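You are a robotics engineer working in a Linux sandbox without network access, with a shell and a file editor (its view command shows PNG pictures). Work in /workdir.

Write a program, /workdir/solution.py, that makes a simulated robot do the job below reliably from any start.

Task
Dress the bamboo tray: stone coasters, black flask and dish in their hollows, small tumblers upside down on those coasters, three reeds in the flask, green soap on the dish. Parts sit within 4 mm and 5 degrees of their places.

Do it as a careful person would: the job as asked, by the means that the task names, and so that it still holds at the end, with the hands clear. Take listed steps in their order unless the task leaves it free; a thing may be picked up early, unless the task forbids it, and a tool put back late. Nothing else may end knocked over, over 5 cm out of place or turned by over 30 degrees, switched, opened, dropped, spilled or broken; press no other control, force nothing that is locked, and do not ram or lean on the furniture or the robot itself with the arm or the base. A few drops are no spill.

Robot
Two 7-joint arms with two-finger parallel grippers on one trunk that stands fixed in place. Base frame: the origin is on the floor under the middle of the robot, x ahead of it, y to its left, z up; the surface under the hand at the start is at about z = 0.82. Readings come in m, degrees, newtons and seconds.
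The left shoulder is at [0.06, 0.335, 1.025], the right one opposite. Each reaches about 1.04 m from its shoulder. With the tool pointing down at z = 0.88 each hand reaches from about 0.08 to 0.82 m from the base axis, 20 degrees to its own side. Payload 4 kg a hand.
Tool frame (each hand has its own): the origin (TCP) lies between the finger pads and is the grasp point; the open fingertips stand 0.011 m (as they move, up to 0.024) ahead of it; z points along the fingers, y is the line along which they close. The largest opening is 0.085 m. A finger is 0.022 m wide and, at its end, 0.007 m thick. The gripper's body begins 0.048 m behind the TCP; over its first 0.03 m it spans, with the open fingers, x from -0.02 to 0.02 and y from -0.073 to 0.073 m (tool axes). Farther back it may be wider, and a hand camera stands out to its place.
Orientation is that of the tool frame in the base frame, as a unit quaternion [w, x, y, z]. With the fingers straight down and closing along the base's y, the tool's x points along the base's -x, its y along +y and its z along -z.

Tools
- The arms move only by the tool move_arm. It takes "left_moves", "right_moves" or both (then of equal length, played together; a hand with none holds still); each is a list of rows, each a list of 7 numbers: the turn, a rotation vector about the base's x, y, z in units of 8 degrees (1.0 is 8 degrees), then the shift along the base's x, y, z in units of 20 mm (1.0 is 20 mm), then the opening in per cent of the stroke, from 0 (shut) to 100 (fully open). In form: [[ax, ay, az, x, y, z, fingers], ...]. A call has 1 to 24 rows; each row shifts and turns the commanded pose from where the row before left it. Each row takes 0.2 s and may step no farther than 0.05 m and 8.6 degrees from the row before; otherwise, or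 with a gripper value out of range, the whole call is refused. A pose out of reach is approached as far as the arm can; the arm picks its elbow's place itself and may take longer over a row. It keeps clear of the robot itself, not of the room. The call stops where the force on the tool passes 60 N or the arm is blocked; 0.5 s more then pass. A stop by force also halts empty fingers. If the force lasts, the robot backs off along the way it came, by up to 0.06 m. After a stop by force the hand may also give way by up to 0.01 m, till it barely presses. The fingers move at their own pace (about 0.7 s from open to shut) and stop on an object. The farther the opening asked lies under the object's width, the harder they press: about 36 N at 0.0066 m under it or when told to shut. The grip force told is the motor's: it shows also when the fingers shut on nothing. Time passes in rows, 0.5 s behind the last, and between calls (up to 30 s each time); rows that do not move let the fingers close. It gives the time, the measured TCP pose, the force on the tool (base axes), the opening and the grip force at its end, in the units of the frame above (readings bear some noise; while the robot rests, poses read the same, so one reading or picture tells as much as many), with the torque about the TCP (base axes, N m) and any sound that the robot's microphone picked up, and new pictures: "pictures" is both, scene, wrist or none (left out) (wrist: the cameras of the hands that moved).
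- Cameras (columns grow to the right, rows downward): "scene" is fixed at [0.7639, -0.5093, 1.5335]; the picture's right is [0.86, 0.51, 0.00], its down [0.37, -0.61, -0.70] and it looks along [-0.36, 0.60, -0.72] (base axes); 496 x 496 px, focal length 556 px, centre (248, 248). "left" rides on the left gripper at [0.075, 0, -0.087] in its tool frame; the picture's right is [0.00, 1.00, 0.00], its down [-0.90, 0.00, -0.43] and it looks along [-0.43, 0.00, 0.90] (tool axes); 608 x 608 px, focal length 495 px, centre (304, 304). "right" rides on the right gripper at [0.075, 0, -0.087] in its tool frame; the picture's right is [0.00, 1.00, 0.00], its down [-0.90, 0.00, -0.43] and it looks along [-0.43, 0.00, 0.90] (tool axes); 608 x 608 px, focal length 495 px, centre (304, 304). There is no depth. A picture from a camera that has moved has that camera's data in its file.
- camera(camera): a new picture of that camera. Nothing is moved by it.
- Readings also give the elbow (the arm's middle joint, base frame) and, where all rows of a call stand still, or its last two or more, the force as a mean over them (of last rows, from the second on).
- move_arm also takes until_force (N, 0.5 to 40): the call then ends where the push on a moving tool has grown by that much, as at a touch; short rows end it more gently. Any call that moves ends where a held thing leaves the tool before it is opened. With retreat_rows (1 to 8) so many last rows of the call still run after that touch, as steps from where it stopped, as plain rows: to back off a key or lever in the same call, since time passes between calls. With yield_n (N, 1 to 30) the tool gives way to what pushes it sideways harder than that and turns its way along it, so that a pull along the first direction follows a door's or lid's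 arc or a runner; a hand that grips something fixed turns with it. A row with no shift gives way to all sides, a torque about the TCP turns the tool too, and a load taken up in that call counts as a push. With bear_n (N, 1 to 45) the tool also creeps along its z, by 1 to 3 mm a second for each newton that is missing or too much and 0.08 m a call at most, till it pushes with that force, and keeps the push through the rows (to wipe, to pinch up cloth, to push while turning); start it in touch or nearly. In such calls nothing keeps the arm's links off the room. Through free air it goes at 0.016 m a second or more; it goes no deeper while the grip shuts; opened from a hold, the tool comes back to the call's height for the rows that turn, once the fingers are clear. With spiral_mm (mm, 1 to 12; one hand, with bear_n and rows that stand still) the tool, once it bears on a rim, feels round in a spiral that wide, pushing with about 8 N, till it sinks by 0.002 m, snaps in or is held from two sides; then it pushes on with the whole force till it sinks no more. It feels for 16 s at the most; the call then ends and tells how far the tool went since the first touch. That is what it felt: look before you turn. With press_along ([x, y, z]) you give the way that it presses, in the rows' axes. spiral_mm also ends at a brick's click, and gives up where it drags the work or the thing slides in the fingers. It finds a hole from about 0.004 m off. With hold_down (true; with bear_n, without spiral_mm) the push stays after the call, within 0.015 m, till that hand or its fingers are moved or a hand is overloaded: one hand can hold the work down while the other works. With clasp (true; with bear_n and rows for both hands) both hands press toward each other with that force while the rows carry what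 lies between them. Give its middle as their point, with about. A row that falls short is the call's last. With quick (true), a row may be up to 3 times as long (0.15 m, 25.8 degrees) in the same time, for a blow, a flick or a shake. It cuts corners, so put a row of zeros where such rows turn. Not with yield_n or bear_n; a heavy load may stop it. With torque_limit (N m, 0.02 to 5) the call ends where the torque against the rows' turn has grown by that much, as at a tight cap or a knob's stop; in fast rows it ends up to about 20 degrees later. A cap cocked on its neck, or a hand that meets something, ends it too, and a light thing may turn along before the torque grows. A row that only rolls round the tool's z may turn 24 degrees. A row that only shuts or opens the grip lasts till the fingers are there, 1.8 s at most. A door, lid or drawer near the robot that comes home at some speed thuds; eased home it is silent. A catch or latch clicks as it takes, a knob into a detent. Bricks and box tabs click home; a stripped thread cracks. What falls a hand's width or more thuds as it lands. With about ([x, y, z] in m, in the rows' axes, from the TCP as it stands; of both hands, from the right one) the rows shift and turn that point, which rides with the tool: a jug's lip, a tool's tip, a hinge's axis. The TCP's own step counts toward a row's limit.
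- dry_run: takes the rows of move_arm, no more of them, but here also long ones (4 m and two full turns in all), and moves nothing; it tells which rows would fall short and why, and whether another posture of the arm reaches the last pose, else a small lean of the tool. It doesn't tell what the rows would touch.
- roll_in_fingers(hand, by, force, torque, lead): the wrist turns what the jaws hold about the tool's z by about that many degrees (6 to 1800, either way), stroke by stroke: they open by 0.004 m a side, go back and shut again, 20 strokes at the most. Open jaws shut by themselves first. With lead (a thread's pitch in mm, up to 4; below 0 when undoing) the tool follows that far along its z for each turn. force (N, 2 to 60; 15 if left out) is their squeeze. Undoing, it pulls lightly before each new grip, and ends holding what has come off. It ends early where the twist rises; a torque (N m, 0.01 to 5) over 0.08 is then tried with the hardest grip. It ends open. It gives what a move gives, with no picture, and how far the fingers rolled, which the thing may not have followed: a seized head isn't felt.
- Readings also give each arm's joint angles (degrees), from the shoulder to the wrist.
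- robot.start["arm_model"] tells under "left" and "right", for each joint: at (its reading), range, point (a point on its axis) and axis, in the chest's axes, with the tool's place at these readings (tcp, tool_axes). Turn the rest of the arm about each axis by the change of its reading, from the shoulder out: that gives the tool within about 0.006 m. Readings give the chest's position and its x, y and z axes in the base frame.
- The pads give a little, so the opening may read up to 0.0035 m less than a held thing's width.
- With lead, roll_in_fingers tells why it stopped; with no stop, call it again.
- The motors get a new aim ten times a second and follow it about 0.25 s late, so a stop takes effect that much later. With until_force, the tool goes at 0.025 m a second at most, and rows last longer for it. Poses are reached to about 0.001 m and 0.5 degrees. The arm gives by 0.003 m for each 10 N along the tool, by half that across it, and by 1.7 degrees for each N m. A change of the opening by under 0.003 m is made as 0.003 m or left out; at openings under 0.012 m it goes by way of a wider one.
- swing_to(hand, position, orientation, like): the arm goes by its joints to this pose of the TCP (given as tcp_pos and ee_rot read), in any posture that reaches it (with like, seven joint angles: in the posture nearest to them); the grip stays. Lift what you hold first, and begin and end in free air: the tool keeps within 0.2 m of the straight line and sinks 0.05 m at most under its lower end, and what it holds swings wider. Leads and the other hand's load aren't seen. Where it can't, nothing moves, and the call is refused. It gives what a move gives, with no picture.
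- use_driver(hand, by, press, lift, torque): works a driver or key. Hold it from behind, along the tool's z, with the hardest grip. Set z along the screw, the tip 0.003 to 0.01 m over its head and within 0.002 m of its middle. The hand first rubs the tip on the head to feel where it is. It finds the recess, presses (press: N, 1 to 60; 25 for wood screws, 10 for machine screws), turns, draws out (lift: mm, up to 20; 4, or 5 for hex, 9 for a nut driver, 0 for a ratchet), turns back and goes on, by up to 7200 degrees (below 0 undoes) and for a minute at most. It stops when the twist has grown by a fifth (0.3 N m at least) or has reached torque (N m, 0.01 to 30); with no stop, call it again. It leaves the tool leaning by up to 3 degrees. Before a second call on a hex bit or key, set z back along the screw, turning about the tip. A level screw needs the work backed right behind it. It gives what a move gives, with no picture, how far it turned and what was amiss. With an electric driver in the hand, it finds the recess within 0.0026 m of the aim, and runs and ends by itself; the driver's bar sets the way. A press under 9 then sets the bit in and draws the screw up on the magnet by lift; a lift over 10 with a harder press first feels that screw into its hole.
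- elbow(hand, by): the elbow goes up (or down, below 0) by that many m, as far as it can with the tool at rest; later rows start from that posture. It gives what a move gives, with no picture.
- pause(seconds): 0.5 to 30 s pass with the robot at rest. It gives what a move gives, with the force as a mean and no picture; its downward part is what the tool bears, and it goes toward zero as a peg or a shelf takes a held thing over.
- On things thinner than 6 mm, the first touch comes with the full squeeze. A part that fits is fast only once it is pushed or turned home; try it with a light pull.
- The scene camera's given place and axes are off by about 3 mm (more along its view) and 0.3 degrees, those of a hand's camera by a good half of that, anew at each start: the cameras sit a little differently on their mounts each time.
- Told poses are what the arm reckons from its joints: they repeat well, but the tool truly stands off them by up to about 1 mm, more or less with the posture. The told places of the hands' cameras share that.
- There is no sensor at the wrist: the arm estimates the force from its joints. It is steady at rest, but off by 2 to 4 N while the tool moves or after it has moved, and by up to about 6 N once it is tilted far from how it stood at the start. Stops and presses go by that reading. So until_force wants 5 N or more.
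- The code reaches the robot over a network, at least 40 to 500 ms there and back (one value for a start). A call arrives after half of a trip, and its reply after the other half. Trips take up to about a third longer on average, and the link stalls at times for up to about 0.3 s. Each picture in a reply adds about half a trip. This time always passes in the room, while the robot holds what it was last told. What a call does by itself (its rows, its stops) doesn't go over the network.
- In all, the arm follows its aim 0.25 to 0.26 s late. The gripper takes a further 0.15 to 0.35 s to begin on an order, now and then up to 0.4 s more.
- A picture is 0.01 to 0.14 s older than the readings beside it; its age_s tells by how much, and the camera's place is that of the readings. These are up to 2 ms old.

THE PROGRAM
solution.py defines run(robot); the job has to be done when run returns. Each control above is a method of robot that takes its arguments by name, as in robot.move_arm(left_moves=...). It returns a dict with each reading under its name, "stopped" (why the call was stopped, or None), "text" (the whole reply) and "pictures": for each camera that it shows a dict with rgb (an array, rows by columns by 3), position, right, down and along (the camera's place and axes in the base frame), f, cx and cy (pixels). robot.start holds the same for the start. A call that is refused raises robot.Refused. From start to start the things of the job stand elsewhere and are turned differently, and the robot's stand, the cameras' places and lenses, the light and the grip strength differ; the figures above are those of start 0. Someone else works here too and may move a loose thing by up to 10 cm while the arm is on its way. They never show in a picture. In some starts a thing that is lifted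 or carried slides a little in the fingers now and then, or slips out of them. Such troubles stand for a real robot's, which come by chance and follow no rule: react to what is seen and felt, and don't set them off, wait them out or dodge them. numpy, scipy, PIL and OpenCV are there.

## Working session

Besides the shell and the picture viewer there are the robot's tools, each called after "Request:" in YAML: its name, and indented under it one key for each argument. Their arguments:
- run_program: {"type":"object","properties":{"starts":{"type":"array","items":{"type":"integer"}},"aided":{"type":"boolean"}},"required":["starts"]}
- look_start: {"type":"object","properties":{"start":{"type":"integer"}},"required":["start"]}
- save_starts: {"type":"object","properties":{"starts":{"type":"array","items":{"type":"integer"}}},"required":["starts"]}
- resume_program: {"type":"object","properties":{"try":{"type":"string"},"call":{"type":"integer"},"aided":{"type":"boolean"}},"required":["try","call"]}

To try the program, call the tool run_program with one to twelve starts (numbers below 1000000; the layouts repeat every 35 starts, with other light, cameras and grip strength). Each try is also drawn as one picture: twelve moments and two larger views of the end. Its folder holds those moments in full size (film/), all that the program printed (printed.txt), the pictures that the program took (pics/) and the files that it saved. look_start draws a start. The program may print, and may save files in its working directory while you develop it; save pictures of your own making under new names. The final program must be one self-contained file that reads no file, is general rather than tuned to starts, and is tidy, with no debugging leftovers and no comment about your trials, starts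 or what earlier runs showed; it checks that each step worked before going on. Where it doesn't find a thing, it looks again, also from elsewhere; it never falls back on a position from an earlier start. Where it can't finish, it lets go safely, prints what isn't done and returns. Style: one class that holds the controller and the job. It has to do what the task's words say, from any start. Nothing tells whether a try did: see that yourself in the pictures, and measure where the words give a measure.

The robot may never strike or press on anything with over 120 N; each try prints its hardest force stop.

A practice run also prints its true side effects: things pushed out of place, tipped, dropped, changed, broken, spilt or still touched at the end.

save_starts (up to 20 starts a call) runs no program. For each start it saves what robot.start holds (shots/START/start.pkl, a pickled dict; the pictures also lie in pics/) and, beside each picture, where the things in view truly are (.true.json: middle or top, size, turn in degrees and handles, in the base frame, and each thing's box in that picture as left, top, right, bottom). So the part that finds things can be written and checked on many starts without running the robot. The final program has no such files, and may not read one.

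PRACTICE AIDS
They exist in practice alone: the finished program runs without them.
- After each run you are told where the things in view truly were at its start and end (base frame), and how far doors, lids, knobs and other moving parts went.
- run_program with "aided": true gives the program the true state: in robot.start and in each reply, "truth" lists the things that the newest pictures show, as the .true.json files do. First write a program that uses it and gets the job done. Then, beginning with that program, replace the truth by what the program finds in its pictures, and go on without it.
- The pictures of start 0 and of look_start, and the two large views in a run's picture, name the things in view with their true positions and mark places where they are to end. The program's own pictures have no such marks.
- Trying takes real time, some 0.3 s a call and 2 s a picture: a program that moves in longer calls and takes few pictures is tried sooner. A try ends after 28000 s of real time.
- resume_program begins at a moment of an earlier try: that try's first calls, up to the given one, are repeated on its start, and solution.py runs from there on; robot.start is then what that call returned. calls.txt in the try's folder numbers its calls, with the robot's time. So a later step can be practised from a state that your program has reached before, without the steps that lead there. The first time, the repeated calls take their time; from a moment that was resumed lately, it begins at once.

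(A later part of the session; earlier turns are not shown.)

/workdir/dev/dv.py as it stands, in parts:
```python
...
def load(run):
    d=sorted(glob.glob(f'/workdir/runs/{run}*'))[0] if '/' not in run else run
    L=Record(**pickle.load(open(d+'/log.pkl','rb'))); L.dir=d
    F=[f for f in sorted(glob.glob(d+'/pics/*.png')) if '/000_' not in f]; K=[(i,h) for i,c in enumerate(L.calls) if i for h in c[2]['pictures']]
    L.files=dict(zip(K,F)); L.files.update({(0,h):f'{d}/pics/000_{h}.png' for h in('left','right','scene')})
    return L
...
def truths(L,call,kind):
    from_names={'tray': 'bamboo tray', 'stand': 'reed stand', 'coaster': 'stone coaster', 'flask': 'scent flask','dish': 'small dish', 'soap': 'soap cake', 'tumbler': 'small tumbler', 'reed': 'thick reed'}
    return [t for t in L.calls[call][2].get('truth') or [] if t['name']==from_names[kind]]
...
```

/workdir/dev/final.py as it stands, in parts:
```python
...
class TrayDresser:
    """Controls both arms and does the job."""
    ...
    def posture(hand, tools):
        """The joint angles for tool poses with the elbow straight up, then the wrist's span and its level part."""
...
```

Request:
run_program:
  starts: [52,54,55,56,57,58]
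  aided: true

```text
start 52: the program ran to its end; ended at 708 s after 297 calls; force stops 0; side effects: none; picture: runs/020_start52/film.png
truly, at the start (base frame, m): bamboo tray middle [0.679, 0.035, 0.827], turned -93.0 degrees; stone coaster middle [0.666, 0.36, 0.825], turned -102.0 degrees; small tumbler middle [0.469, 0.218, 0.859], turned -119.0 degrees; stone coaster middle [0.567, 0.134, 0.825], turned -6.0 degrees; small tumbler middle [0.476, -0.084, 0.859], turned 61.0 degrees; scent flask middle [0.479, 0.082, 0.855], turned 115.0 degrees; thick reed middle [0.567, -0.044, 0.911], turned -79.0 degrees; thick reed middle [0.573, -0.076, 0.911], turned -79.0 degrees; thick reed middle [0.579, -0.107, 0.911], turned -79.0 degrees; small dish middle [0.561, -0.258, 0.827], turned 152.0 degrees; soap cake middle [0.466, -0.001, 0.828], turned 102.0 degrees; reed stand middle [0.575, -0.077, 0.837], turned -79.0 degrees
truly, at the end (base frame, m): bamboo tray middle [0.679, 0.035, 0.827], turned -93.0 degrees; stone coaster middle [0.681, 0.076, 0.836], turned -121.0 degrees; small tumbler middle [0.686, 0.16, 0.881], turned -61.0 degrees; stone coaster middle [0.685, 0.162, 0.836], turned -10.0 degrees; small tumbler middle [0.681, 0.076, 0.881], turned -47.0 degrees; scent flask middle [0.677, -0.007, 0.866], turned 87.0 degrees; thick reed middle [0.677, -0.007, 0.931], turned -33.0 degrees; thick reed middle [0.677, -0.028, 0.931], turned -108.0 degrees; thick reed middle [0.679, 0.013, 0.931], turned -78.0 degrees; small dish middle [0.674, -0.092, 0.838], turned -93.0 degrees; soap cake middle [0.674, -0.092, 0.851], turned 129.0 degrees; drinking glass middle [0.633, -0.492, 0.864], turned -83.0 degrees
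truly, parts that move: hair dryer switch slides from 0 (shut) to 16 (open) mm: -0 at the start, -0 to -0 on the way, -0 at the end; bamboo box drawer slides from 0 (shut) to 150 (open) mm: 0 at the start, 0 to 0 on the way, 0 at the end
The tray is dressed.

start 54: the program ran to its end; ended at 814 s after 325 calls; force stops 0; side effects: none; picture: runs/020_start54/film.png
truly, at the start (base frame, m): bamboo tray middle [0.67, 0.042, 0.827], turned -90.0 degrees; stone coaster middle [0.573, 0.205, 0.825], turned -90.0 degrees; small tumbler middle [0.495, 0.257, 0.859], turned -87.0 degrees; stone coaster middle [0.562, 0.099, 0.825], turned -78.0 degrees; small tumbler middle [0.492, -0.224, 0.859], turned 141.0 degrees; scent flask middle [0.548, 0.35, 0.855], turned -96.0 degrees; thick reed middle [0.572, -0.051, 0.911], turned -86.0 degrees; thick reed middle [0.574, -0.083, 0.911], turned -86.0 degrees; thick reed middle [0.577, -0.115, 0.911], turned -86.0 degrees; small dish middle [0.482, -0.031, 0.827], turned 56.0 degrees; soap cake middle [0.728, -0.207, 0.828], turned -54.0 degrees; reed stand middle [0.576, -0.085, 0.837], turned -86.0 degrees; drinking glass middle [0.633, -0.492, 0.864], turned -83.0 degrees
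truly, at the end (base frame, m): bamboo tray middle [0.67, 0.042, 0.827], turned -90.0 degrees; stone coaster middle [0.669, 0.168, 0.836], turned -59.0 degrees; small tumbler middle [0.669, 0.169, 0.881], turned 87.0 degrees; stone coaster middle [0.671, 0.084, 0.836], turned -143.0 degrees; small tumbler middle [0.67, 0.084, 0.881], turned 163.0 degrees; scent flask middle [0.672, 0.0, 0.866], turned -90.0 degrees; thick reed middle [0.672, 0.0, 0.931], turned -44.0 degrees; thick reed middle [0.671, -0.02, 0.931], turned -104.0 degrees; thick reed middle [0.672, 0.021, 0.931], turned -133.0 degrees; small dish middle [0.671, -0.083, 0.838], turned 90.0 degrees; soap cake middle [0.671, -0.083, 0.851], turned -26.0 degrees; drinking glass middle [0.633, -0.492, 0.864], turned -83.0 degrees
truly, parts that move: hair dryer switch slides from 0 (shut) to 16 (open) mm: -0 at the start, -0 to -0 on the way, -0 at the end; bamboo box drawer slides from 0 (shut) to 150 (open) mm: 0 at the start, 0 to 0 on the way, 0 at the end
The tray is dressed.

start 55: the program ran to its end; ended at 1962 s after 794 calls; force stops 0; side effects: gt tumbler1 broken; picture: runs/020_start55/film.png
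truly, at the start (base frame, m): bamboo tray middle [0.787, 0.112, 0.827], turned -90.0 degrees; stone coaster middle [0.679, 0.295, 0.825], turned -17.0 degrees; small tumbler middle [0.554, 0.253, 0.859], turned -86.0 degrees; stone coaster middle [0.671, 0.204, 0.825], turned -95.0 degrees; small tumbler middle [0.587, 0.141, 0.859], turned 167.0 degrees; scent flask middle [0.678, 0.077, 0.855], turned -76.0 degrees; thick reed middle [0.65, -0.036, 0.911], turned -99.0 degrees; thick reed middle [0.645, -0.068, 0.911], turned -99.0 degrees; thick reed middle [0.64, -0.1, 0.911], turned -99.0 degrees; small dish middle [0.553, -0.077, 0.827], turned 57.0 degrees; soap cake middle [0.554, 0.029, 0.828], turned -10.0 degrees; reed stand middle [0.647, -0.07, 0.837], turned -99.0 degrees
truly, at the end (base frame, m): bamboo tray middle [0.787, 0.112, 0.827], turned -90.0 degrees; stone coaster middle [0.787, 0.153, 0.836], turned -15.0 degrees; small tumbler middle [0.787, 0.154, 0.881], turned -5.0 degrees; stone coaster middle [0.788, 0.237, 0.836], turned -35.0 degrees; small tumbler middle [7.548, -19.802, -59.961], turned 115.0 degrees; scent flask middle [0.588, 0.141, 0.847], turned 150.0 degrees; thick reed middle [0.65, -0.036, 0.911], turned -99.0 degrees; thick reed middle [0.645, -0.068, 0.911], turned -99.0 degrees; thick reed middle [0.64, -0.1, 0.911], turned -99.0 degrees; small dish middle [0.788, -0.014, 0.838], turned 90.0 degrees; soap cake middle [0.789, -0.014, 0.851], turned 132.0 degrees
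truly, parts that move: hair dryer switch slides from 0 (shut) to 16 (open) mm: -0 at the start, -0 to -0 on the way, -0 at the end
Not done: a flask isn't seen to be in its place; a tumbler isn't seen to be in its place; a reed isn't seen to be in its place; a reed isn't seen to be in its place; a reed isn't seen to be in its place.

start 56: the program ran to its end; ended at 718 s after 308 calls; force stops 0; side effects: none; picture: runs/020_start56/film.png
truly, at the start (base frame, m): bamboo tray middle [0.735, -0.1, 0.827], turned -90.0 degrees; stone coaster middle [0.565, 0.07, 0.825], turned -104.0 degrees; small tumbler middle [0.531, 0.198, 0.859], turned 100.0 degrees; stone coaster middle [0.619, -0.133, 0.825], turned 20.0 degrees; small tumbler middle [0.515, -0.096, 0.859], turned -48.0 degrees; scent flask middle [0.66, -0.411, 0.855], turned -6.0 degrees; thick reed middle [0.625, -0.211, 0.911], turned -90.0 degrees; thick reed middle [0.625, -0.243, 0.911], turned -90.0 degrees; thick reed middle [0.625, -0.275, 0.911], turned -90.0 degrees; small dish middle [0.526, -0.304, 0.827], turned -70.0 degrees; soap cake middle [0.742, -0.377, 0.828], turned 60.0 degrees; reed stand middle [0.627, -0.245, 0.837], turned -90.0 degrees
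truly, at the end (base frame, m): bamboo tray middle [0.735, -0.1, 0.827], turned -90.0 degrees; stone coaster middle [0.735, 0.026, 0.836], turned -150.0 degrees; small tumbler middle [0.735, -0.058, 0.881], turned -41.0 degrees; stone coaster middle [0.735, -0.059, 0.836], turned 78.0 degrees; small tumbler middle [0.735, 0.026, 0.881], turned 19.0 degrees; scent flask middle [0.735, -0.141, 0.866], turned 90.0 degrees; thick reed middle [0.734, -0.162, 0.931], turned -61.0 degrees; thick reed middle [0.735, -0.121, 0.931], turned -121.0 degrees; thick reed middle [0.734, -0.141, 0.931], turned -150.0 degrees; small dish middle [0.735, -0.226, 0.838], turned 90.0 degrees; soap cake middle [0.734, -0.226, 0.851], turned 60.0 degrees; drinking glass middle [0.683, -0.642, 0.864], turned -83.0 degrees
truly, parts that move: hair dryer switch slides from 0 (shut) to 16 (open) mm: -0 at the start, -0 to -0 on the way, -0 at the end
The tray is dressed.

start 57: the program ran to its end; ended at 642 s after 276 calls; force stops 0; side effects: none; picture: runs/020_start57/film.png
truly, at the start (base frame, m): bamboo tray middle [0.737, -0.014, 0.827], turned 98.0 degrees; stone coaster middle [0.696, 0.251, 0.825], turned -17.0 degrees; small tumbler middle [0.488, 0.327, 0.859], turned 52.0 degrees; stone coaster middle [0.52, 0.107, 0.825], turned -95.0 degrees; small tumbler middle [0.547, 0.221, 0.859], turned 1.0 degrees; scent flask middle [0.562, -0.14, 0.855], turned 80.0 degrees; thick reed middle [0.625, -0.011, 0.911], turned -90.0 degrees; thick reed middle [0.625, -0.043, 0.911], turned -90.0 degrees; thick reed middle [0.625, -0.075, 0.911], turned -90.0 degrees; small dish middle [0.529, 0.013, 0.827], turned -77.0 degrees; soap cake middle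 [0.601, 0.114, 0.828], turned 179.0 degrees; drinking glass middle [0.683, -0.442, 0.864], turned -83.0 degrees
truly, at the end (base frame, m): bamboo tray middle [0.737, -0.014, 0.827], turned 98.0 degrees; stone coaster middle [0.743, -0.056, 0.836], turned -8.0 degrees; small tumbler middle [0.742, -0.056, 0.881], turned 16.0 degrees; stone coaster middle [0.753, -0.139, 0.836], turned -133.0 degrees; small tumbler middle [0.753, -0.139, 0.881], turned -22.0 degrees; scent flask middle [0.731, 0.027, 0.866], turned 98.0 degrees; thick reed middle [0.728, 0.047, 0.931], turned -112.0 degrees; thick reed middle [0.735, 0.007, 0.931], turned -127.0 degrees; thick reed middle [0.731, 0.027, 0.931], turned -37.0 degrees; small dish middle [0.72, 0.11, 0.838], turned -82.0 degrees; soap cake middle [0.719, 0.11, 0.851], turned 142.0 degrees
truly, parts that move: hair dryer switch slides from 0 (shut) to 16 (open) mm: -0 at the start, -0 to -0 on the way, -0 at the end
The tray is dressed.

start 58: the program ran to its end; ended at 1479 s after 684 calls; force stops 0; side effects: none; picture: runs/020_start58/film.png
truly, at the start (base frame, m): bamboo tray middle [0.677, -0.003, 0.827], turned -89.0 degrees; stone coaster middle [0.639, 0.274, 0.825], turned 84.0 degrees; small tumbler middle [0.53, 0.25, 0.859], turned 148.0 degrees; stone coaster middle [0.504, -0.026, 0.825], turned 10.0 degrees; small tumbler middle [0.568, 0.13, 0.859], turned -8.0 degrees; scent flask middle [0.486, 0.14, 0.855], turned -8.0 degrees; thick reed middle [0.567, -0.149, 0.911], turned -80.0 degrees; thick reed middle [0.573, -0.18, 0.911], turned -80.0 degrees; thick reed middle [0.578, -0.212, 0.911], turned -80.0 degrees; small dish middle [0.486, -0.147, 0.827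], turned 97.0 degrees; soap cake middle [0.465, 0.06, 0.828], turned -177.0 degrees; reed stand middle [0.575, -0.182, 0.837], turned -80.0 degrees
truly, at the end (base frame, m): bamboo tray middle [0.677, -0.003, 0.827], turned -89.0 degrees; stone coaster middle [0.674, 0.122, 0.836], turned 69.0 degrees; small tumbler middle [0.675, 0.038, 0.881], turned -117.0 degrees; stone coaster middle [0.676, 0.038, 0.836], turned 38.0 degrees; small tumbler middle [0.675, 0.123, 0.881], turned 7.0 degrees; scent flask middle [0.677, -0.046, 0.866], turned -89.0 degrees; thick reed middle [0.677, -0.045, 0.931], turned -44.0 degrees; thick reed middle [0.676, -0.026, 0.931], turned -88.0 degrees; thick reed middle [0.581, -0.213, 0.911], turned -96.0 degrees; small dish middle [0.679, -0.129, 0.838], turned -89.0 degrees; soap cake middle [0.679, -0.129, 0.851], turned 154.0 degrees; drinking glass middle [0.633, -0.542, 0.864], turned -83.0 degrees
truly, parts that move: hair dryer switch slides from 0 (shut) to 16 (open) mm: -0 at the start, -0 to -0 on the way, -0 at the end
Not done: a reed isn't seen to be in its place.
```

```bash
cd /workdir/dev && cat > brief.sh <<'E'
# usage: brief.sh RUN [maxlines] [width]: anomalies without the routine ones
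for d in /workdir/runs/$1*; do echo "== $(basename $d) $(tail -1 $d/dev.log | cut -c1-60)"; grep '!!\|Error\|line ' $d/dev.log | grep -v 'TEXT\|!! inspect\|!! unwind\|!! find' | sed 's/^ *\([0-9]*\) *[0-9.]* !! */\1 /; s/  */ /g; s/ q \[.*//' | cut -c1-${3:-150} | head -${2:-25}; done
E
sh brief.sh 020 26 140
```

```text
== 020_start52 297 707.7 END
69 INJECT flask lift [479.1 81.5 894.6] tilt 29
72 LANDED [([0.433, 0.134, 0.847], 90)]
72 pick -> False
76 search flask 0.66 [448.9 101.7 847. ] t90 E[ 1.1 -0.5 -0. ] T90; 0.35 [424.5 179.4 848.9] t95 ; 0.33 [437.3 126.3 820. ] t0 ;
137 INJECT tumbler carry [635.4 164.2 959.8] tilt 180
140 LANDED [([0.588, 0.168, 0.847], 88), ([0.476, -0.084, 0.859], 0)]
140 put ended holding
144 confirm failed tumbler views 2 tint True
144 search tumbler 0.53 [550. 169.8 846.8] t89 E[ 0.9 -0.4 0.8] T88; 0.33 [699.6 -74.8 875.5] t99 ; 0.31 [769.3 336.1 846.8] t89 ;
== 020_start54 325 813.5 END
72 INJECT flask lift [546.2 349.9 892.7] tilt 37
75 LANDED [([0.585, 0.345, 0.838], 90)]
75 pick -> False
82 search flask 0.54 [549.4 349.9 838. ] t90 E[-0.8 1.1 0. ] T90; 0.39 [609.3 343.5 838. ] t90 ; 0.27 [612.7 192.3 862. ] t90 ;
84 plan flask left cost 14.1 w 54 at [549.6 350.1 838. ] az -6 lean 10
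92 set_aside left
131 confirm failed dish views 1 tint False
132 pick -> False
134 confirm failed dish views 1 tint False
138 search dish 0.83 [454.6 15.2 820. ] t0 E[-0.4 1.2 0.5] T0;
== 020_start55 794 1961.7 END
75 INJECT flask lift [679.2 77.3 906.2] tilt 34
78 LANDED [([0.713, -0.003, 0.847], 90)]
78 pick -> False
82 search flask 0.69 [706.4 31.9 847. ] t90 E[1.3 0.8 0. ] T90; 0.46 [720.5 -27. 847. ] t90 ; 0.36 [712.3 5.7 820. ] t0 ;
84 plan flask left cost 15.5 w 36 at [705.8 31.2 847. ] az -77 lean 25
92 set_aside left
104 plan flask left cost 14.0 w 36 at [650.4 276.8 847. ] az 30 lean 18
112 set_aside left
121 plan flask left cost 14.0 w 36 at [651.9 313.2 847. ] az -30 lean 18
129 set_aside left
141 plan flask left cost 14.0 w 36 at [652.1 313. 847. ] az -30 lean 18
149 set_aside left
159 plan flask left cost 14.0 w 36 at [650.4 313.4 847. ] az -30 lean 18
167 set_aside left
176 plan flask left cost 14.0 w 36 at [651.2 313.4 847. ] az -30 lean 18
184 set_aside left
224 pick -> False
245 search tumbler 0.19 [581.6 41.6 870.7] t90 E[ -11.4 -211.3 11.5] T0; -0.29 [735.8 -39.2 922. ] t180 ;
266 search tumbler 0.21 [757.1 149.1 844. ] t0 E[ 203.1 -103.9 24. ] T0; 0.18 [784.9 240.5 913.6] t178 ; 0.17 [740.8 174.1 859.4] t69 ;
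287 search tumbler 0.22 [805.1 154.1 886.8] t105 E[213.4 -98.9 17.8] T0; 0.22 [739.9 -3.7 854.3] t68 ; 0.21 [730.4 -2.8 870.8] t89 ;
297 pick -> False
321 INJECT tumbler carry [744.8 133.6 959.2] tilt 180
324 LANDED [([0.668, 0.173, 0.847], 88), ([7.548, -19.802, -59.961], 3)]
324 put ended holding
328 confirm failed tumbler views 2 tint True
328 search tumbler 0.60 [632.8 159.4 846.8] t88 E[ 1.6 -0.5 0.8] T88; 0.33 [649.2 163.6 846.8] t88 ; 0.32 [817.3 -7.1 870.8] t88 ;
== 020_start56 308 717.6 END
53 confirm failed coaster views 1 tint True
54 pick -> False
56 confirm failed coaster views 1 tint True
60 search coaster 0.84 [635.2 -38. 820. ] t0 E[1.2 0. 0.5] T0;
93 INJECT flask carry [ 721.9 -147.6 956.6] tilt 0
96 LANDED [([0.721, -0.148, 0.869], 0)]
96 put ended holding
100 confirm failed flask views 2 tint True
100 search flask 0.50 [ 721.5 -153.5 834.6] t5 E[-0.2 -2.6 0.5] T0; 0.41 [ 719.9 -182.1 861. ] t90 ; 0.39 [ 722.8 -112.7 861. ] t90 ;
129 INJECT dish carry [ 731.6 -252.8 927.1] tilt 0
132 LANDED [([0.732, -0.254, 0.841], 0)]
132 put ended holding
136 confirm failed dish views 2 tint True
136 search dish 0.76 [ 730.6 -254. 834. ] t0 E[-1.4 0. 0.5] T0; 0.40 [ 746.2 -254.4 847.7] t178 ; 0.34 [ 723.4 -197.2 859. ] t180 ;
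== 020_start57 276 641.9 END
106 INJECT tumbler lift [546.6 219.9 913.2] tilt 39
109 LANDED [([0.488, 0.327, 0.859], 0), ([0.547, 0.239, 0.859], 0)]
109 pick -> False
113 search tumbler 0.61 [545.6 238.1 820. ] t0 E[-1.4 -0.9 -0. ] T0; 0.25 [692.2 73.1 870.8] t88 ; 0.21 [729.1 124. 870.8] t88 ;
== 020_start58 605 1479.0 END
78 INJECT flask carry [618.5 -24.2 953.3] tilt 0
81 LANDED [([0.565, -0.026, 0.838], 90)]
81 put ended holding
85 search flask 0.65 [599.7 -27. 838. ] t90 E[-0.3 -0.6 0. ] T90; 0.52 [539.7 -26.3 838. ] t90 ; 0.44 [646.3 126.3 852.9] t90 ;
89 route -> None
91 route -> None
91 pick -> False
91 route -> None
93 route -> None
93 pick -> False
127 move right False miss [-84.2 -10.3 129.9] [ 0.6 -0.2 -35.4]
129 move right False miss [-72.9 -89.4 169.7] [ 3.5 -4.1 -42.6]
129 put ended holding
130 move right False miss [-73.7 -88.1 168.4] [ 3.6 -4. -42.1]
132 move right False miss [-72.6 -90.4 170.6] [ 3.9 -3.6 -42.4]
132 put ended holding
133 move right False miss [-73.6 -90.7 169.7] [ 3.9 -3.7 -41.9]
135 move right False miss [-72.5 -91.3 169.5] [ 3.9 -3.7 -42.6]
135 put ended holding
136 move right False miss [-72.8 -85.7 169.3] [ 3.9 -3.7 -42.1]
138 move right False miss [-72.8 -88.3 169.4] [ 3.7 -3.9 -42.5]
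138 put ended holding
139 move right False miss [-73.8 -89.3 168.3] [ 3.7 -3.9 -42.1]
141 move right False miss [-73.1 -89.4 170.6] [ 3.8 -3.6 -42.3]
141 put ended holding
142 move right False miss [-74. -92.9 169.8] [ 3.9 -3.7 -41.9]
```

```bash
cd /workdir && grep -n '^2[12][0-9] ' runs/020_start55/dev.log | cut -c1-200 | head -16; echo; grep '^ 8[5-9] \|^ 9[0-9] \|^1[012][0-9] ' runs/020_start58/dev.log | cut -c1-250 | head -48
```

```text
145:212 475.8    feel False [0.1 0.2 6.5] F [0.4, 1.1, 0.9]
146:213 477.7    fingers right 64.0 -> 0.0644 0.0 [-0.2, 0.8, 0.5]
147:215 480.7    fit dish 0.85 [ 0.3 -0.   0.4] [-0.  -0.  -0.1] tilt 0.0 E[-0.3  0.2  0.9] T0
148:215 480.7    misfit dish 0.11
149:215 480.7 plan tumbler right cost 2.0 w 56 at [587.7 141.4 820. ] az 45 lean 18
150:215 480.7 pick right tumbler
151:217 485.8    fit tumbler 0.58 [-0.8  0.6  1.6] [-0.  0. -0.] tilt 0.0 E[-0.   1.1  1.6] T0
152:217 485.8    height right 0.7
153:219 487.9    fit tumbler 0.56 [-0.2  0.3  0.3] [-0.   0.  -0.1] tilt 0.0 E[-0.2  1.3  0.3] T0
154:221 491.7    feel True [-0.6 -0.6  0.4] F [0.2, 1.8, 2.4]
155:222 498.1    fingers right 52.1 -> 0.0553 5.0 [-0.1, 1.9, 2.5]
156:223 500.4    fingers right 71.6 -> 0.072 0.1 [-0.1, 2.0, 2.5]
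157:224 502.7 !! pick -> False
158:224 502.7 inspect tumbler
159:226 506.1    fit tumbler 0.48 [-0.  -0.4  0.2] [0.  0.  0.1] tilt 0.0 E[-0.3  0.9  0.2] T0
160:226 506.1 plan tumbler right cost 3.0 w 56 at [586.7 141.9 820. ] az 15 lean 18

 85 219.1 !! search flask 0.65 [599.7 -27.  838. ] t90 E[-0.3 -0.6  0. ] T90; 0.52 [539.7 -26.3 838. ] t90 ; 0.44 [646.3 126.3 852.9] t90 ;
 85 219.1 !! inspect flask
 87 246.8    fit flask 0.89 [0.2 0.1 0. ] [-0.   0.  -0.2] tilt 90.0 E[-0.1 -0.4  0. ] T90
 87 246.8 plan flask left cost 7.4 w 54 at [599.9 -27.  838. ] az 179 lean -25
 87 246.8 pick left flask
 89 253.7 !! route -> None
 89 253.7 !! unwind left
 91 261.1 !! route -> None
 91 261.1 !! pick -> False
 91 261.1 plan flask left cost 10.4 w 54 at [599.9 -27.  838. ] az 179 lean -25
 91 261.1 pick left flask
 91 261.1 !! route -> None
 91 261.1 !! unwind left
 93 264.8 !! route -> None
 93 264.8 !! pick -> False
 93 264.8 plan flask right cost 13.3 w 54 at [599.9 -27.  838. ] az 179 lean -25
 93 264.8 pick right flask
 97 280.5    fit flask 0.85 [-0.1 -0.2  0.5] [-0.  -0.   0.1] tilt 90.0 E[-0.2 -0.6  0.5] T90
 99 283.1    fit flask 0.86 [-0.1  0.3  0. ] [-0. -0.  0.] tilt 90.0 E[-0.2 -0.3  0. ] T90
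101 287.4    feel True [-0.4  0.   0.9] F [3.2, 1.4, 2.1]
102 289.8    fingers right 42.0 -> 0.054 34.8 [2.1, 0.9, 2.5]
103 292.1 put right 
106 306.0    fit flask* 0.79 [-0.4 -0.   1. ] [ 0.1 -0.4 -0.1] tilt 0.8 E[-0.  -0.2  0.1] T1
108 309.1    fit flask* 0.74 [ 0. -0. -0.] [-0.  0. -0.] tilt 0.3 E[-0.5  0.3 -0.1] T1
113 317.7    feel False [ 0.5 -0.5  7. ] F [2.3, -1.9, 1.5]
114 319.9    fingers right 62.0 -> 0.0616 0.0 [3.5, -2.6, 1.8]
116 323.0    fit flask 0.72 [ 0.3 -0.6 -0. ] [0.  0.  0.4] tilt 0.0 E[ 0.3 -0.1 -0. ] T0
116 323.0    misfit flask 0.26
116 323.0 plan dish right cost 5.0 w 76 at [ 484.9 -147.2  820. ] az -83 lean 10
116 323.0 pick right dish
119 331.9    fit dish 0.79 [ 0.2  0.3 -0.1] [0. 0. 0.] tilt 0.0 E[-0.9  0.   0.4] T0
121 334.6    fit dish 0.88 [-0.1  0.1 -0.1] [-0. -0. -0.] tilt 0.0 E[-1.   0.1  0.4] T0
123 337.9    feel True [ 0.2 -0.2  0.8] F [4.1, 0.3, 1.3]
124 340.0    fingers right 64.0 -> 0.076 34.4 [3.5, 0.1, 2.4]
125 342.4 put right 
127 349.6 !! TEXT right hand out of reach, approached as far as the arm can: row 3 (row 3: joint 6, 7 at its end (1 is at the shoulder); short by 0.006 m and 6.0 degrees)
127 351.3 !! move right False miss [-84.2 -10.3 129.9] [  0.6  -0.2 -35.4] q [ -10.3   69.6 -123.1   63.1  -94.6 -117.4  175.1] model [ 12.4  50.2   0.   48.6  10.   79.3 -80. ]
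127 351.3 !! unwind right
129 354.1 !! TEXT right hand out of reach, approached as far as the arm can: row 8 (row 8: joint 6, 7 at its end (1 is at the shoulder); short by 0.006 m and 4.0 degrees)
129 357.2 !! move right False miss [-72.9 -89.4 169.7] [  3.5  -4.1 -42.6] q [ -19.9   66.9 -126.8   64.8  -94.4 -117.5  174.9] model [ 12.4  50.2   0.   48.6  10.   79.3 -80. ]
129 357.2 !! put ended holding
129 357.2 put right 
```

```bash
cd /workdir && grep '^2[2-4][0-9] ' runs/020_start55/dev.log | cut -c1-200 | sed -n 9,24p; cd dev; cat > k11.py <<'E'
from dv import *
np.set_printoptions(precision=0)
L=load('020_start58')
for i in(87,93,94,95,96,97,102,103,104,105,106,116,117,118,119,125,126):
    n,a,r=L.calls[i]; D=TrayDresser(Record(start=r)); t=D.tools['right']
    print(i,n,np.array(r['right_joint angles']),D.posture('right',t)[:7],t[:3,3]*1000)
L=load('020_start55')
for i in range(221,240):
    n,a,r=L.calls[i]; print(i,n,r['time'],r['right_tcp_pos'],r['right_gripper_width'],r['right_finger_force'],r['left_gripper_width'],r['left_finger_force'],(r['stopped'] or '')[:50],[(t['centre'],t['tilt']) for t in truths(L,i,'tumbler')])
print(L.calls[222][2]['text'][:600])
E
python k11.py
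```

```text
228 509.5    fit tumbler 0.62 [-0.   0.1  0.4] [-0.   0.  -0.1] tilt 0.0 E[-0.3  1.   0.4] T0
230 511.6    fit tumbler 0.54 [ 0.2 -0.1  0. ] [-0.   0.  -0.2] tilt 0.0 E[-0.  1.  0.] T0
232 515.4    feel True [-0.3  0.6  0.1] F [-0.3, 1.8, 1.3]
233 521.8    fingers right 52.1 -> 0.0543 5.1 [-0.2, 0.6, 1.7]
234 524.1 pass_over right 
236 529.2    fit tumbler* 0.56 [-0.6  0.1  2. ] [-0.  -0.1 -0. ] tilt 90.2 E[ 0.   0.8 -0.3] T90
239 537.4    fit tumbler* 0.60 [-0.  -1.5  0.9] [-0.   0.1  0.2] tilt 90.2 E[ 0.4 -1.1  0.8] T90
241 543.2 !! find tumbler
242 543.2 !! TEXT heard: crash, thud
245 550.6 !! search tumbler 0.19 [581.6  41.6 870.7] t90 E[ -11.4 -211.3   11.5] T0; -0.29 [735.8 -39.2 922. ] t180 ;
248 569.8 !! unwind left
87 move_arm [ 29.  25. -21.  97.  42.  47. -72.] [ 44.  24.   0.  97. -29.  42.  63.] [522. -27. 978.]
93 swing_to [-30.   9.  22.  76. -14.  78.  31.] [-46.   8.  -0.  76.   9.  77. -27.] [ 419. -640. 1179.]
94 move_arm [-30.   9.  22.  76. -14.  78.  31.] [-46.   8.  -0.  77.   9.  77. -27.] [ 419. -640. 1178.]
95 move_arm [ 11.  14. -12.  86.  16.  60.  48.] [ 21.  14.   0.  87. -12.  60. -50.] [ 560. -200. 1088.]
96 move_arm [ 22.  31. -30.  94.  45.  49. 106.] [  42.   28.    0.   94.  -26.   42. -120.] [534. -27. 950.]
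97 move_arm [ 22.  31. -30.  94.  45.  49. 106.] [  42.   28.    0.   94.  -26.   42. -120.] [534. -27. 950.]
102 move_arm [ 27.  39. -22. 100.  56.  37.  92.] [  42.   37.    0.  100.  -36.   29. -107.] [535. -26. 850.]
103 move_arm [ 22.  31. -30.  93.  45.  50. 106.] [  42.   28.    0.   93.  -25.   43. -121.] [536. -26. 951.]
104 move_arm [ 91.  25.  63. 113.  40.  -2. -27.] [ 46.  17.   0. 111. -98.  24.  77.] [ 571.   12. 1077.]
105 move_arm [ 67.  40.  39. 109. -53. -22.  13.] [  41.   36.    0.  108. -116.   41.  144.] [664. -45. 982.]
106 move_arm [ 67.  40.  39. 109. -53. -22.  13.] [  41.   36.    0.  108. -116.   41.  144.] [664. -45. 982.]
116 move_arm [ 66.  40.  37. 110. -50. -25.  11.] [  42.   36.    0.  109. -119.   43.  147.] [663. -46. 980.]
117 move_arm [  24.   30.  -10.   88. -165.  -68.   57.] [ 31.  30.   0.  87. -10.  68. 119.] [ 482. -134.  944.]
118 move_arm [  24.   30.  -10.   88. -165.  -68.   57.] [ 32.  29.   0.  87. -10.  68. 119.] [ 482. -133.  945.]
119 move_arm [  24.   30.  -10.   88. -165.  -68.   57.] [ 32.  29.   0.  87. -10.  68. 119.] [ 482. -133.  945.]
125 move_arm [  22.   31.  -14.   88. -163.  -68.   55.] [ 31.  30.   0.  87. -10.  67. 119.] [ 483. -132.  940.]
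126 move_arm [ -17.   46.  -80.   66. -133.  -89.  175.] [ 17.  27.   0.  67.   5.  76. -28.] [ 586. -153. 1071.]
221 move_arm 491.7 [0.587, 0.1426, 0.897] 0.0712 0.1 0.0435 0.0  [([0.554, 0.253, 0.859], 0), ([0.587, 0.141, 0.859], 0)]
222 move_arm 498.1 [0.5871, 0.1426, 0.8972] 0.0553 5.0 0.0435 0.1  [([0.554, 0.253, 0.859], 0), ([0.587, 0.141, 0.859], 0)]
223 move_arm 500.4 [0.5871, 0.1425, 0.8972] 0.072 0.1 0.0435 0.1  [([0.554, 0.253, 0.859], 0), ([0.587, 0.141, 0.859], 0)]
224 move_arm 502.7 [0.5868, 0.1432, 0.9974] 0.072 0.1 0.0435 0.1  [([0.554, 0.253, 0.859], 0), ([0.587, 0.141, 0.859], 0)]
225 move_arm 505.2 [0.5451, 0.1418, 0.9986] 0.0847 0.1 0.0435 0.0  [([0.554, 0.253, 0.859], 0), ([0.587, 0.141, 0.859], 0)]
226 move_arm 506.1 [0.5452, 0.1419, 0.9986] 0.0847 0.1 0.0435 0.0  [([0.554, 0.253, 0.859], 0), ([0.587, 0.141, 0.859], 0)]
227 move_arm 508.6 [0.5881, 0.1416, 0.9581] 0.072 0.0 0.0435 0.1  [([0.554, 0.253, 0.859], 0), ([0.587, 0.141, 0.859], 0)]
228 move_arm 509.5 [0.5878, 0.142, 0.958] 0.072 0.1 0.0435 0.1  [([0.554, 0.253, 0.859], 0), ([0.587, 0.141, 0.859], 0)]
229 move_arm 510.8 [0.5876, 0.1426, 0.9288] 0.072 0.1 0.0435 0.1  [([0.554, 0.253, 0.859], 0), ([0.587, 0.141, 0.859], 0)]
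230 move_arm 511.6 [0.5877, 0.1427, 0.9296] 0.072 0.1 0.0435 0.1  [([0.554, 0.253, 0.859], 0), ([0.587, 0.141, 0.859], 0)]
231 move_arm 512.9 [0.5882, 0.1417, 0.9285] 0.072 0.0 0.0435 0.1  [([0.554, 0.253, 0.859], 0), ([0.587, 0.141, 0.859], 0)]
232 move_arm 515.4 [0.5878, 0.1429, 0.8971] 0.072 0.0 0.0435 0.1  [([0.554, 0.253, 0.859], 0), ([0.587, 0.141, 0.859], 0)]
233 move_arm 521.8 [0.5878, 0.1427, 0.8985] 0.0543 5.1 0.0435 0.1  [([0.554, 0.253, 0.859], 0), ([0.587, 0.142, 0.859], 0)]
234 move_arm 524.1 [0.5877, 0.1431, 0.9973] 0.0543 5.1 0.0435 0.1  [([0.554, 0.253, 0.859], 0), ([0.587, 0.142, 0.958], 0)]
235 move_arm 528.4 [0.56, -0.0606, 1.1305] 0.0543 4.9 0.0435 0.2  [([0.554, 0.253, 0.859], 0), ([0.56, -0.021, 1.13], 90)]
236 move_arm 529.2 [0.5599, -0.0604, 1.1306] 0.0543 5.0 0.0435 0.0  [([0.554, 0.253, 0.859], 0), ([0.56, -0.021, 1.131], 90)]
237 move_arm 531.6 [0.5603, -0.06, 1.1301] 0.0543 5.4 0.0435 0.1  [([0.554, 0.253, 0.859], 0), ([0.56, -0.021, 1.13], 90)]
238 move_arm 536.5 [0.5603, -0.06, 1.13] 0.0543 5.2 0.0775 0.1  [([0.554, 0.253, 0.859], 0), ([0.56, -0.02, 1.13], 90)]
239 move_arm 537.4 [0.5602, -0.0598, 1.1298] 0.0543 4.9 0.0775 0.1  [([0.554, 0.253, 0.859], 0), ([0.56, -0.02, 1.13], 90)]
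time: 498.1
left_tcp_pos: [0.4207, 0.6387, 1.1789]
left_ee_rot: [-0.031, 0.97, 0.172, 0.169]
left_force: [-2.3, -0.1, 0.3]
left_mean force: [-2.26, -0.24, 0.28]
left_moment: [0.02, -0.17, -0.05]
left_gripper_width: 0.0435
left_finger_force: 0.1
left_joint angles: [-74.6, 11.7, -36.8, 74.8, 0.6, 77.0, 19.3]
left_elbow: [0.075, 0.4109, 1.438]
right_tcp_pos: [0.5871, 0.1426, 0.8972]
right_ee_rot: [-0.062, 0.913, 0.376, 0.146]
right_force: [-0.1, 1.9, 2.5]
right_mean force: [-0.23, 1.9, 2.37]
right_moment: [-0.41, 0.0, 0.08]
right_gripper_width: 0.0553
right_finger_force: 5.0
right_joint angles: [
```

```bash
cd /workdir && grep -H 'fingers' runs/01[789]_*/dev.log runs/020_*/dev.log | awk '{ if ($8+0>1.5 && $8+0<15.5 || $9+0>1.5 && $9+0<15.5 && $1 ~ /:$/) print }' | cut -c1-110 | head -20; echo; grep 'fingers' runs/020_start55/dev.log | cut -c1-70 | head -40 | awk '$(NF-3)+0>1 || 1' | paste - - 
```

```text
runs/020_start55/dev.log:222 498.1    fingers right 52.1 -> 0.0553 5.0 [-0.1, 1.9, 2.5]
runs/020_start55/dev.log:233 521.8    fingers right 52.1 -> 0.0543 5.1 [-0.2, 0.6, 1.7]
runs/020_start55/dev.log:295 743.8    fingers right 52.1 -> 0.0543 4.1 [-0.5, 1.9, -0.4]
runs/020_start55/dev.log:306 767.6    fingers right 52.1 -> 0.0553 5.5 [-0.6, 0.7, 1.1]

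 38 119.2    fingers left 52.0 -> 0.064 21.8 [-0.5, -0.3, 0.5]	 47 138.2    fingers left 72.0 -> 0.072 0.1 [-1.3, 0.0, 0.6]
 56 152.3    fingers left 52.0 -> 0.0636 21.9 [-0.7, -0.8, 0.3]	 64 168.5    fingers left 72.0 -> 0.072 0.1 [-1.6, 0.1, -0.2]
 73 185.6    fingers left 50.5 -> 0.054 21.0 [-2.0, -0.6, -1.1]	 91 245.3    fingers left 24.0 -> 0.0359 22.0 [-1.1, -1.0, 0.5]
102 268.1    fingers left 44.0 -> 0.0435 0.1 [-2.0, -0.4, 0.2]	111 282.9    fingers left 24.0 -> 0.0359 21.9 [-1.5, -0.7, 2.6]
119 301.3    fingers left 44.0 -> 0.0435 0.1 [-1.2, -1.6, 1.0]	128 316.2    fingers left 24.0 -> 0.0359 21.9 [-1.1, 0.3, 0.5]
139 336.2    fingers left 44.0 -> 0.0435 0.0 [-0.5, -1.5, 1.3]	148 351.2    fingers left 24.0 -> 0.0359 21.3 [-2.1, -0.5, 0.3]
157 368.9    fingers left 44.0 -> 0.0435 0.1 [-1.3, -1.9, -1.1]	166 383.8    fingers left 24.0 -> 0.0359 21.8 [-1.7, -0.5, 0.2]
174 400.5    fingers left 44.0 -> 0.0435 0.1 [-0.2, -1.0, 1.6]	183 414.9    fingers left 24.0 -> 0.0359 21.6 [-1.7, -1.4, 1.8]
193 433.4    fingers left 44.0 -> 0.0435 0.1 [-2.1, -1.2, 0.9]	203 455.5    fingers right 44.0 -> 0.056 21.8 [0.7, 0.0, 2.7]
213 477.7    fingers right 64.0 -> 0.0644 0.0 [-0.2, 0.8, 0.5]	222 498.1    fingers right 52.1 -> 0.0553 5.0 [-0.1, 1.9, 2.5]
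223 500.4    fingers right 71.6 -> 0.072 0.1 [-0.1, 2.0, 2.5]	233 521.8    fingers right 52.1 -> 0.0543 5.1 [-0.2, 0.6, 1.7]
295 743.8    fingers right 52.1 -> 0.0543 4.1 [-0.5, 1.9, -0.4]	296 745.9    fingers right 71.6 -> 0.0712 0.0 [-0.7, 2.2, -0.1]
306 767.6    fingers right 52.1 -> 0.0553 5.5 [-0.6, 0.7, 1.1]	317 791.6    fingers left 43.6 -> 0.0521 21.6 [-0.1, -1.2, -0.2]
318 793.6    fingers right 63.6 -> 0.064 0.1 [1.5, 1.1, -0.1]	338 861.9    fingers left 43.6 -> 0.0532 21.0 [-0.3, -0.2, 0.6]
348 885.8    fingers left 63.6 -> 0.064 0.1 [-0.2, 0.2, -1.1]	371 926.5    fingers right 30.0 -> 0.0412 22.1 [0.3, 0.9, 1.4]
380 946.4    fingers right 50.0 -> 0.0503 0.0 [-1.1, 0.2, 4.1]	395 979.9    fingers left 24.0 -> 0.0359 21.5 [-0.3, -1.0, 1.1]
404 1001.1    fingers left 44.0 -> 0.0435 0.2 [-0.9, 0.6, 0.1]	413 1015.7    fingers left 24.0 -> 0.0359 22.0 [-2.0, 0.4, 1.1]
421 1034.0    fingers left 44.0 -> 0.0435 0.0 [-2.5, -1.3, 0.1]	430 1048.8    fingers left 24.0 -> 0.0359 21.8 [-2.0, -0.4, 1.8]
440 1068.9    fingers left 44.0 -> 0.0435 0.2 [-0.6, -1.7, 0.6]	449 1083.7    fingers left 24.0 -> 0.0359 21.2 [-0.4, -0.6, 0.2]
457 1101.9    fingers left 44.0 -> 0.0435 0.0 [0.2, -1.1, -0.1]	466 1116.3    fingers left 24.0 -> 0.0359 21.5 [-1.1, 0.6, 0.2]
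```

```bash
cd /workdir && grep '!!\|plan' runs/020_start58/dev.log | grep -v 'TEXT\|!! inspect\|!! find' | sed 's/^ *\([0-9]*\) *[0-9.]* !* */\1 /; s/  */ /g' | awk '$1>165' | cut -c1-170 | uniq -f1 | head -40
```

```text
166 move right False miss [-22.7 -38.2 97.5] [ 0.9 -1. -7.7] q [ -4.3 74.4 -127.5 82.3 -101.6 -117.4 175.5] model [ 28.8 32. 0. 83.5 10.1 60. -65.9]
166 put ended holding
167 move right False miss [-23.9 -27.7 89.3] [ 0.8 -0.9 -7.2] q [ -4. 75.6 -127.8 83.4 -100.8 -117.5 175.3] model [ 28. 31.5 0. 84.4 10.2 59.7 -66.9]
167 unwind right
169 move right False miss [-22.5 -40.8 90.6] [ 0.8 -0.4 -7.9] q [ -5.8 75.6 -128.1 83.7 -102. -117.6 175.3] model [ 28. 31.5 0. 84.4 10.2 59.7 -66.9]
169 put ended holding
173 plan tumbler right cost 1.0 w 56 at [568.3 130.8 820. ] az 45 lean 10
204 plan tumbler left cost 1.4 w 56 at [531. 250.6 820. ] az -15 lean 10
234 plan reed left cost 0.3 w 6 at [ 568. -150.5 826. ] az -65 lean 25
257 plan reed left cost 1.2 w 6 at [ 575.3 -181.6 826. ] az -65 lean 25
278 plan reed right cost 0.7 w 6 at [ 580.9 -213. 826. ] az 10 lean 25
289 move right False miss [-62. -45.9 48. ] [ -1. 0.2 -13.5] q [ -10.8 73.4 -143.7 69.9 -88.9 -115.3 175.5] model [ 10.5 36.3 0. 54.1 29.6 78.7 -68.4]
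289 unwind right
291 move right False miss [-55.8 -72.9 58.9] [ -1.9 2.4 -17. ] q [ -12.3 71.7 -144.3 66.2 -89. -117.5 175.3] model [ 10.5 36.3 0. 54.1 29.6 78.7 -68.4]
292 move right False miss [-87.7 -56.8 59.4] [ -1.8 2.1 -17. ] q [ -12.4 71.6 -144.3 66.3 -89. -117.5 175.3] model [ 8.4 41.5 0. 44.6 29.6 83.5 -68.1]
292 unwind right
294 move right False miss [-65.9 -81.5 59.5] [ -2.3 2.3 -22.5] q [ -14.1 71.1 -143.4 64. -86.6 -117.2 175. ] model [ 8.4 41.5 0. 44.6 29.6 83.5 -68.1]
294 put ended holding
295 move right False miss [-34.9 -95.5 59.4] [ -2.3 2.3 -21.9] q [ -13.9 71.1 -143.3 63.9 -86.8 -117.1 175.3] model [ 10.5 36.3 0. 54.1 29.6 78.7 -68.4]
295 unwind right
297 move right False miss [-55.9 -73.6 59.8] [ -1.9 1.9 -17.2] q [ -12.4 71.5 -144.2 66.5 -88.9 -117.4 175. ] model [ 10.5 36.3 0. 54.1 29.6 78.7 -68.4]
298 move right False miss [-87.8 -57.5 60.2] [ -1.8 1.8 -17.3] q [ -12.5 71.5 -144.2 66.6 -89. -117.4 175. ] model [ 8.4 41.5 0. 44.6 29.6 83.5 -68.1]
298 unwind right
300 move right False miss [-66. -81.9 59.8] [ -2.5 2.5 -22.6] q [ -14.1 70.9 -143.2 63.8 -86.8 -117.3 175.1] model [ 8.4 41.5 0. 44.6 29.6 83.5 -68.1]
300 put ended holding
301 move right False miss [-35.2 -95.7 59.8] [ -2.5 2.4 -22.1] q [ -13.9 70.9 -143.1 63.8 -87. -117.2 175.2] model [ 10.5 36.3 0. 54.1 29.6 78.7 -68.4]
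301 unwind right
303 move right False miss [-54.7 -73.8 60.2] [ -1.9 1.9 -17.2] q [ -12.4 71.5 -144.2 66.2 -88.8 -117.5 175.3] model [ 10.5 36.3 0. 54.1 29.6 78.7 -68.4]
304 move right False miss [-87.1 -59.8 60.2] [ -1.9 2. -17.4] q [ -12.5 71.5 -144.2 66.3 -88.8 -117.4 175.2] model [ 8.6 41.6 0. 44.3 29.5 83.5 -67.8]
304 unwind right
306 move right False miss [-66.4 -82.9 60.2] [ -2.4 2.4 -22.5] q [ -13.9 71. -143.3 63.7 -86.6 -117.3 175.1] model [ 8.6 41.6 0. 44.3 29.5 83.5 -67.8]
306 put ended holding
307 move right False miss [-35.1 -94.3 59.9] [ -2.4 2.4 -21.9] q [ -13.7 70.9 -143.3 63.7 -86.8 -117.3 175.3] model [ 10.5 36.3 0. 54.1 29.6 78.7 -68.4]
307 unwind right
309 move right False miss [-54.4 -74.5 59.2] [ -1.7 2.2 -17.6] q [ -13.3 71.2 -142.8 66.4 -90.3 -116.2 175. ] model [ 10.5 36.3 0. 54.1 29.6 78.7 -68.4]
310 move right False miss [-85.8 -56.5 59.5] [ -1.8 2.1 -17.1] q [ -12.7 71.5 -144. 66.1 -89.2 -117.2 175.5] model [ 8.2 41.3 0. 44.9 29.6 83.5 -68.3]
310 unwind right
312 move right False miss [-65.4 -80.3 60. ] [ -2.6 2.5 -22.2] q [ -14.2 70.8 -143.1 63.5 -87. -117.3 175.5] model [ 8.2 41.3 0. 44.9 29.6 83.5 -68.3]
312 put ended holding
313 move right False miss [-35.4 -96.2 59.1] [ -2.6 2.4 -21.8] q [ -14. 70.9 -143. 63.7 -87.2 -117.2 175.6] model [ 10.5 36.3 0. 54.1 29.6 78.7 -68.4]
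```

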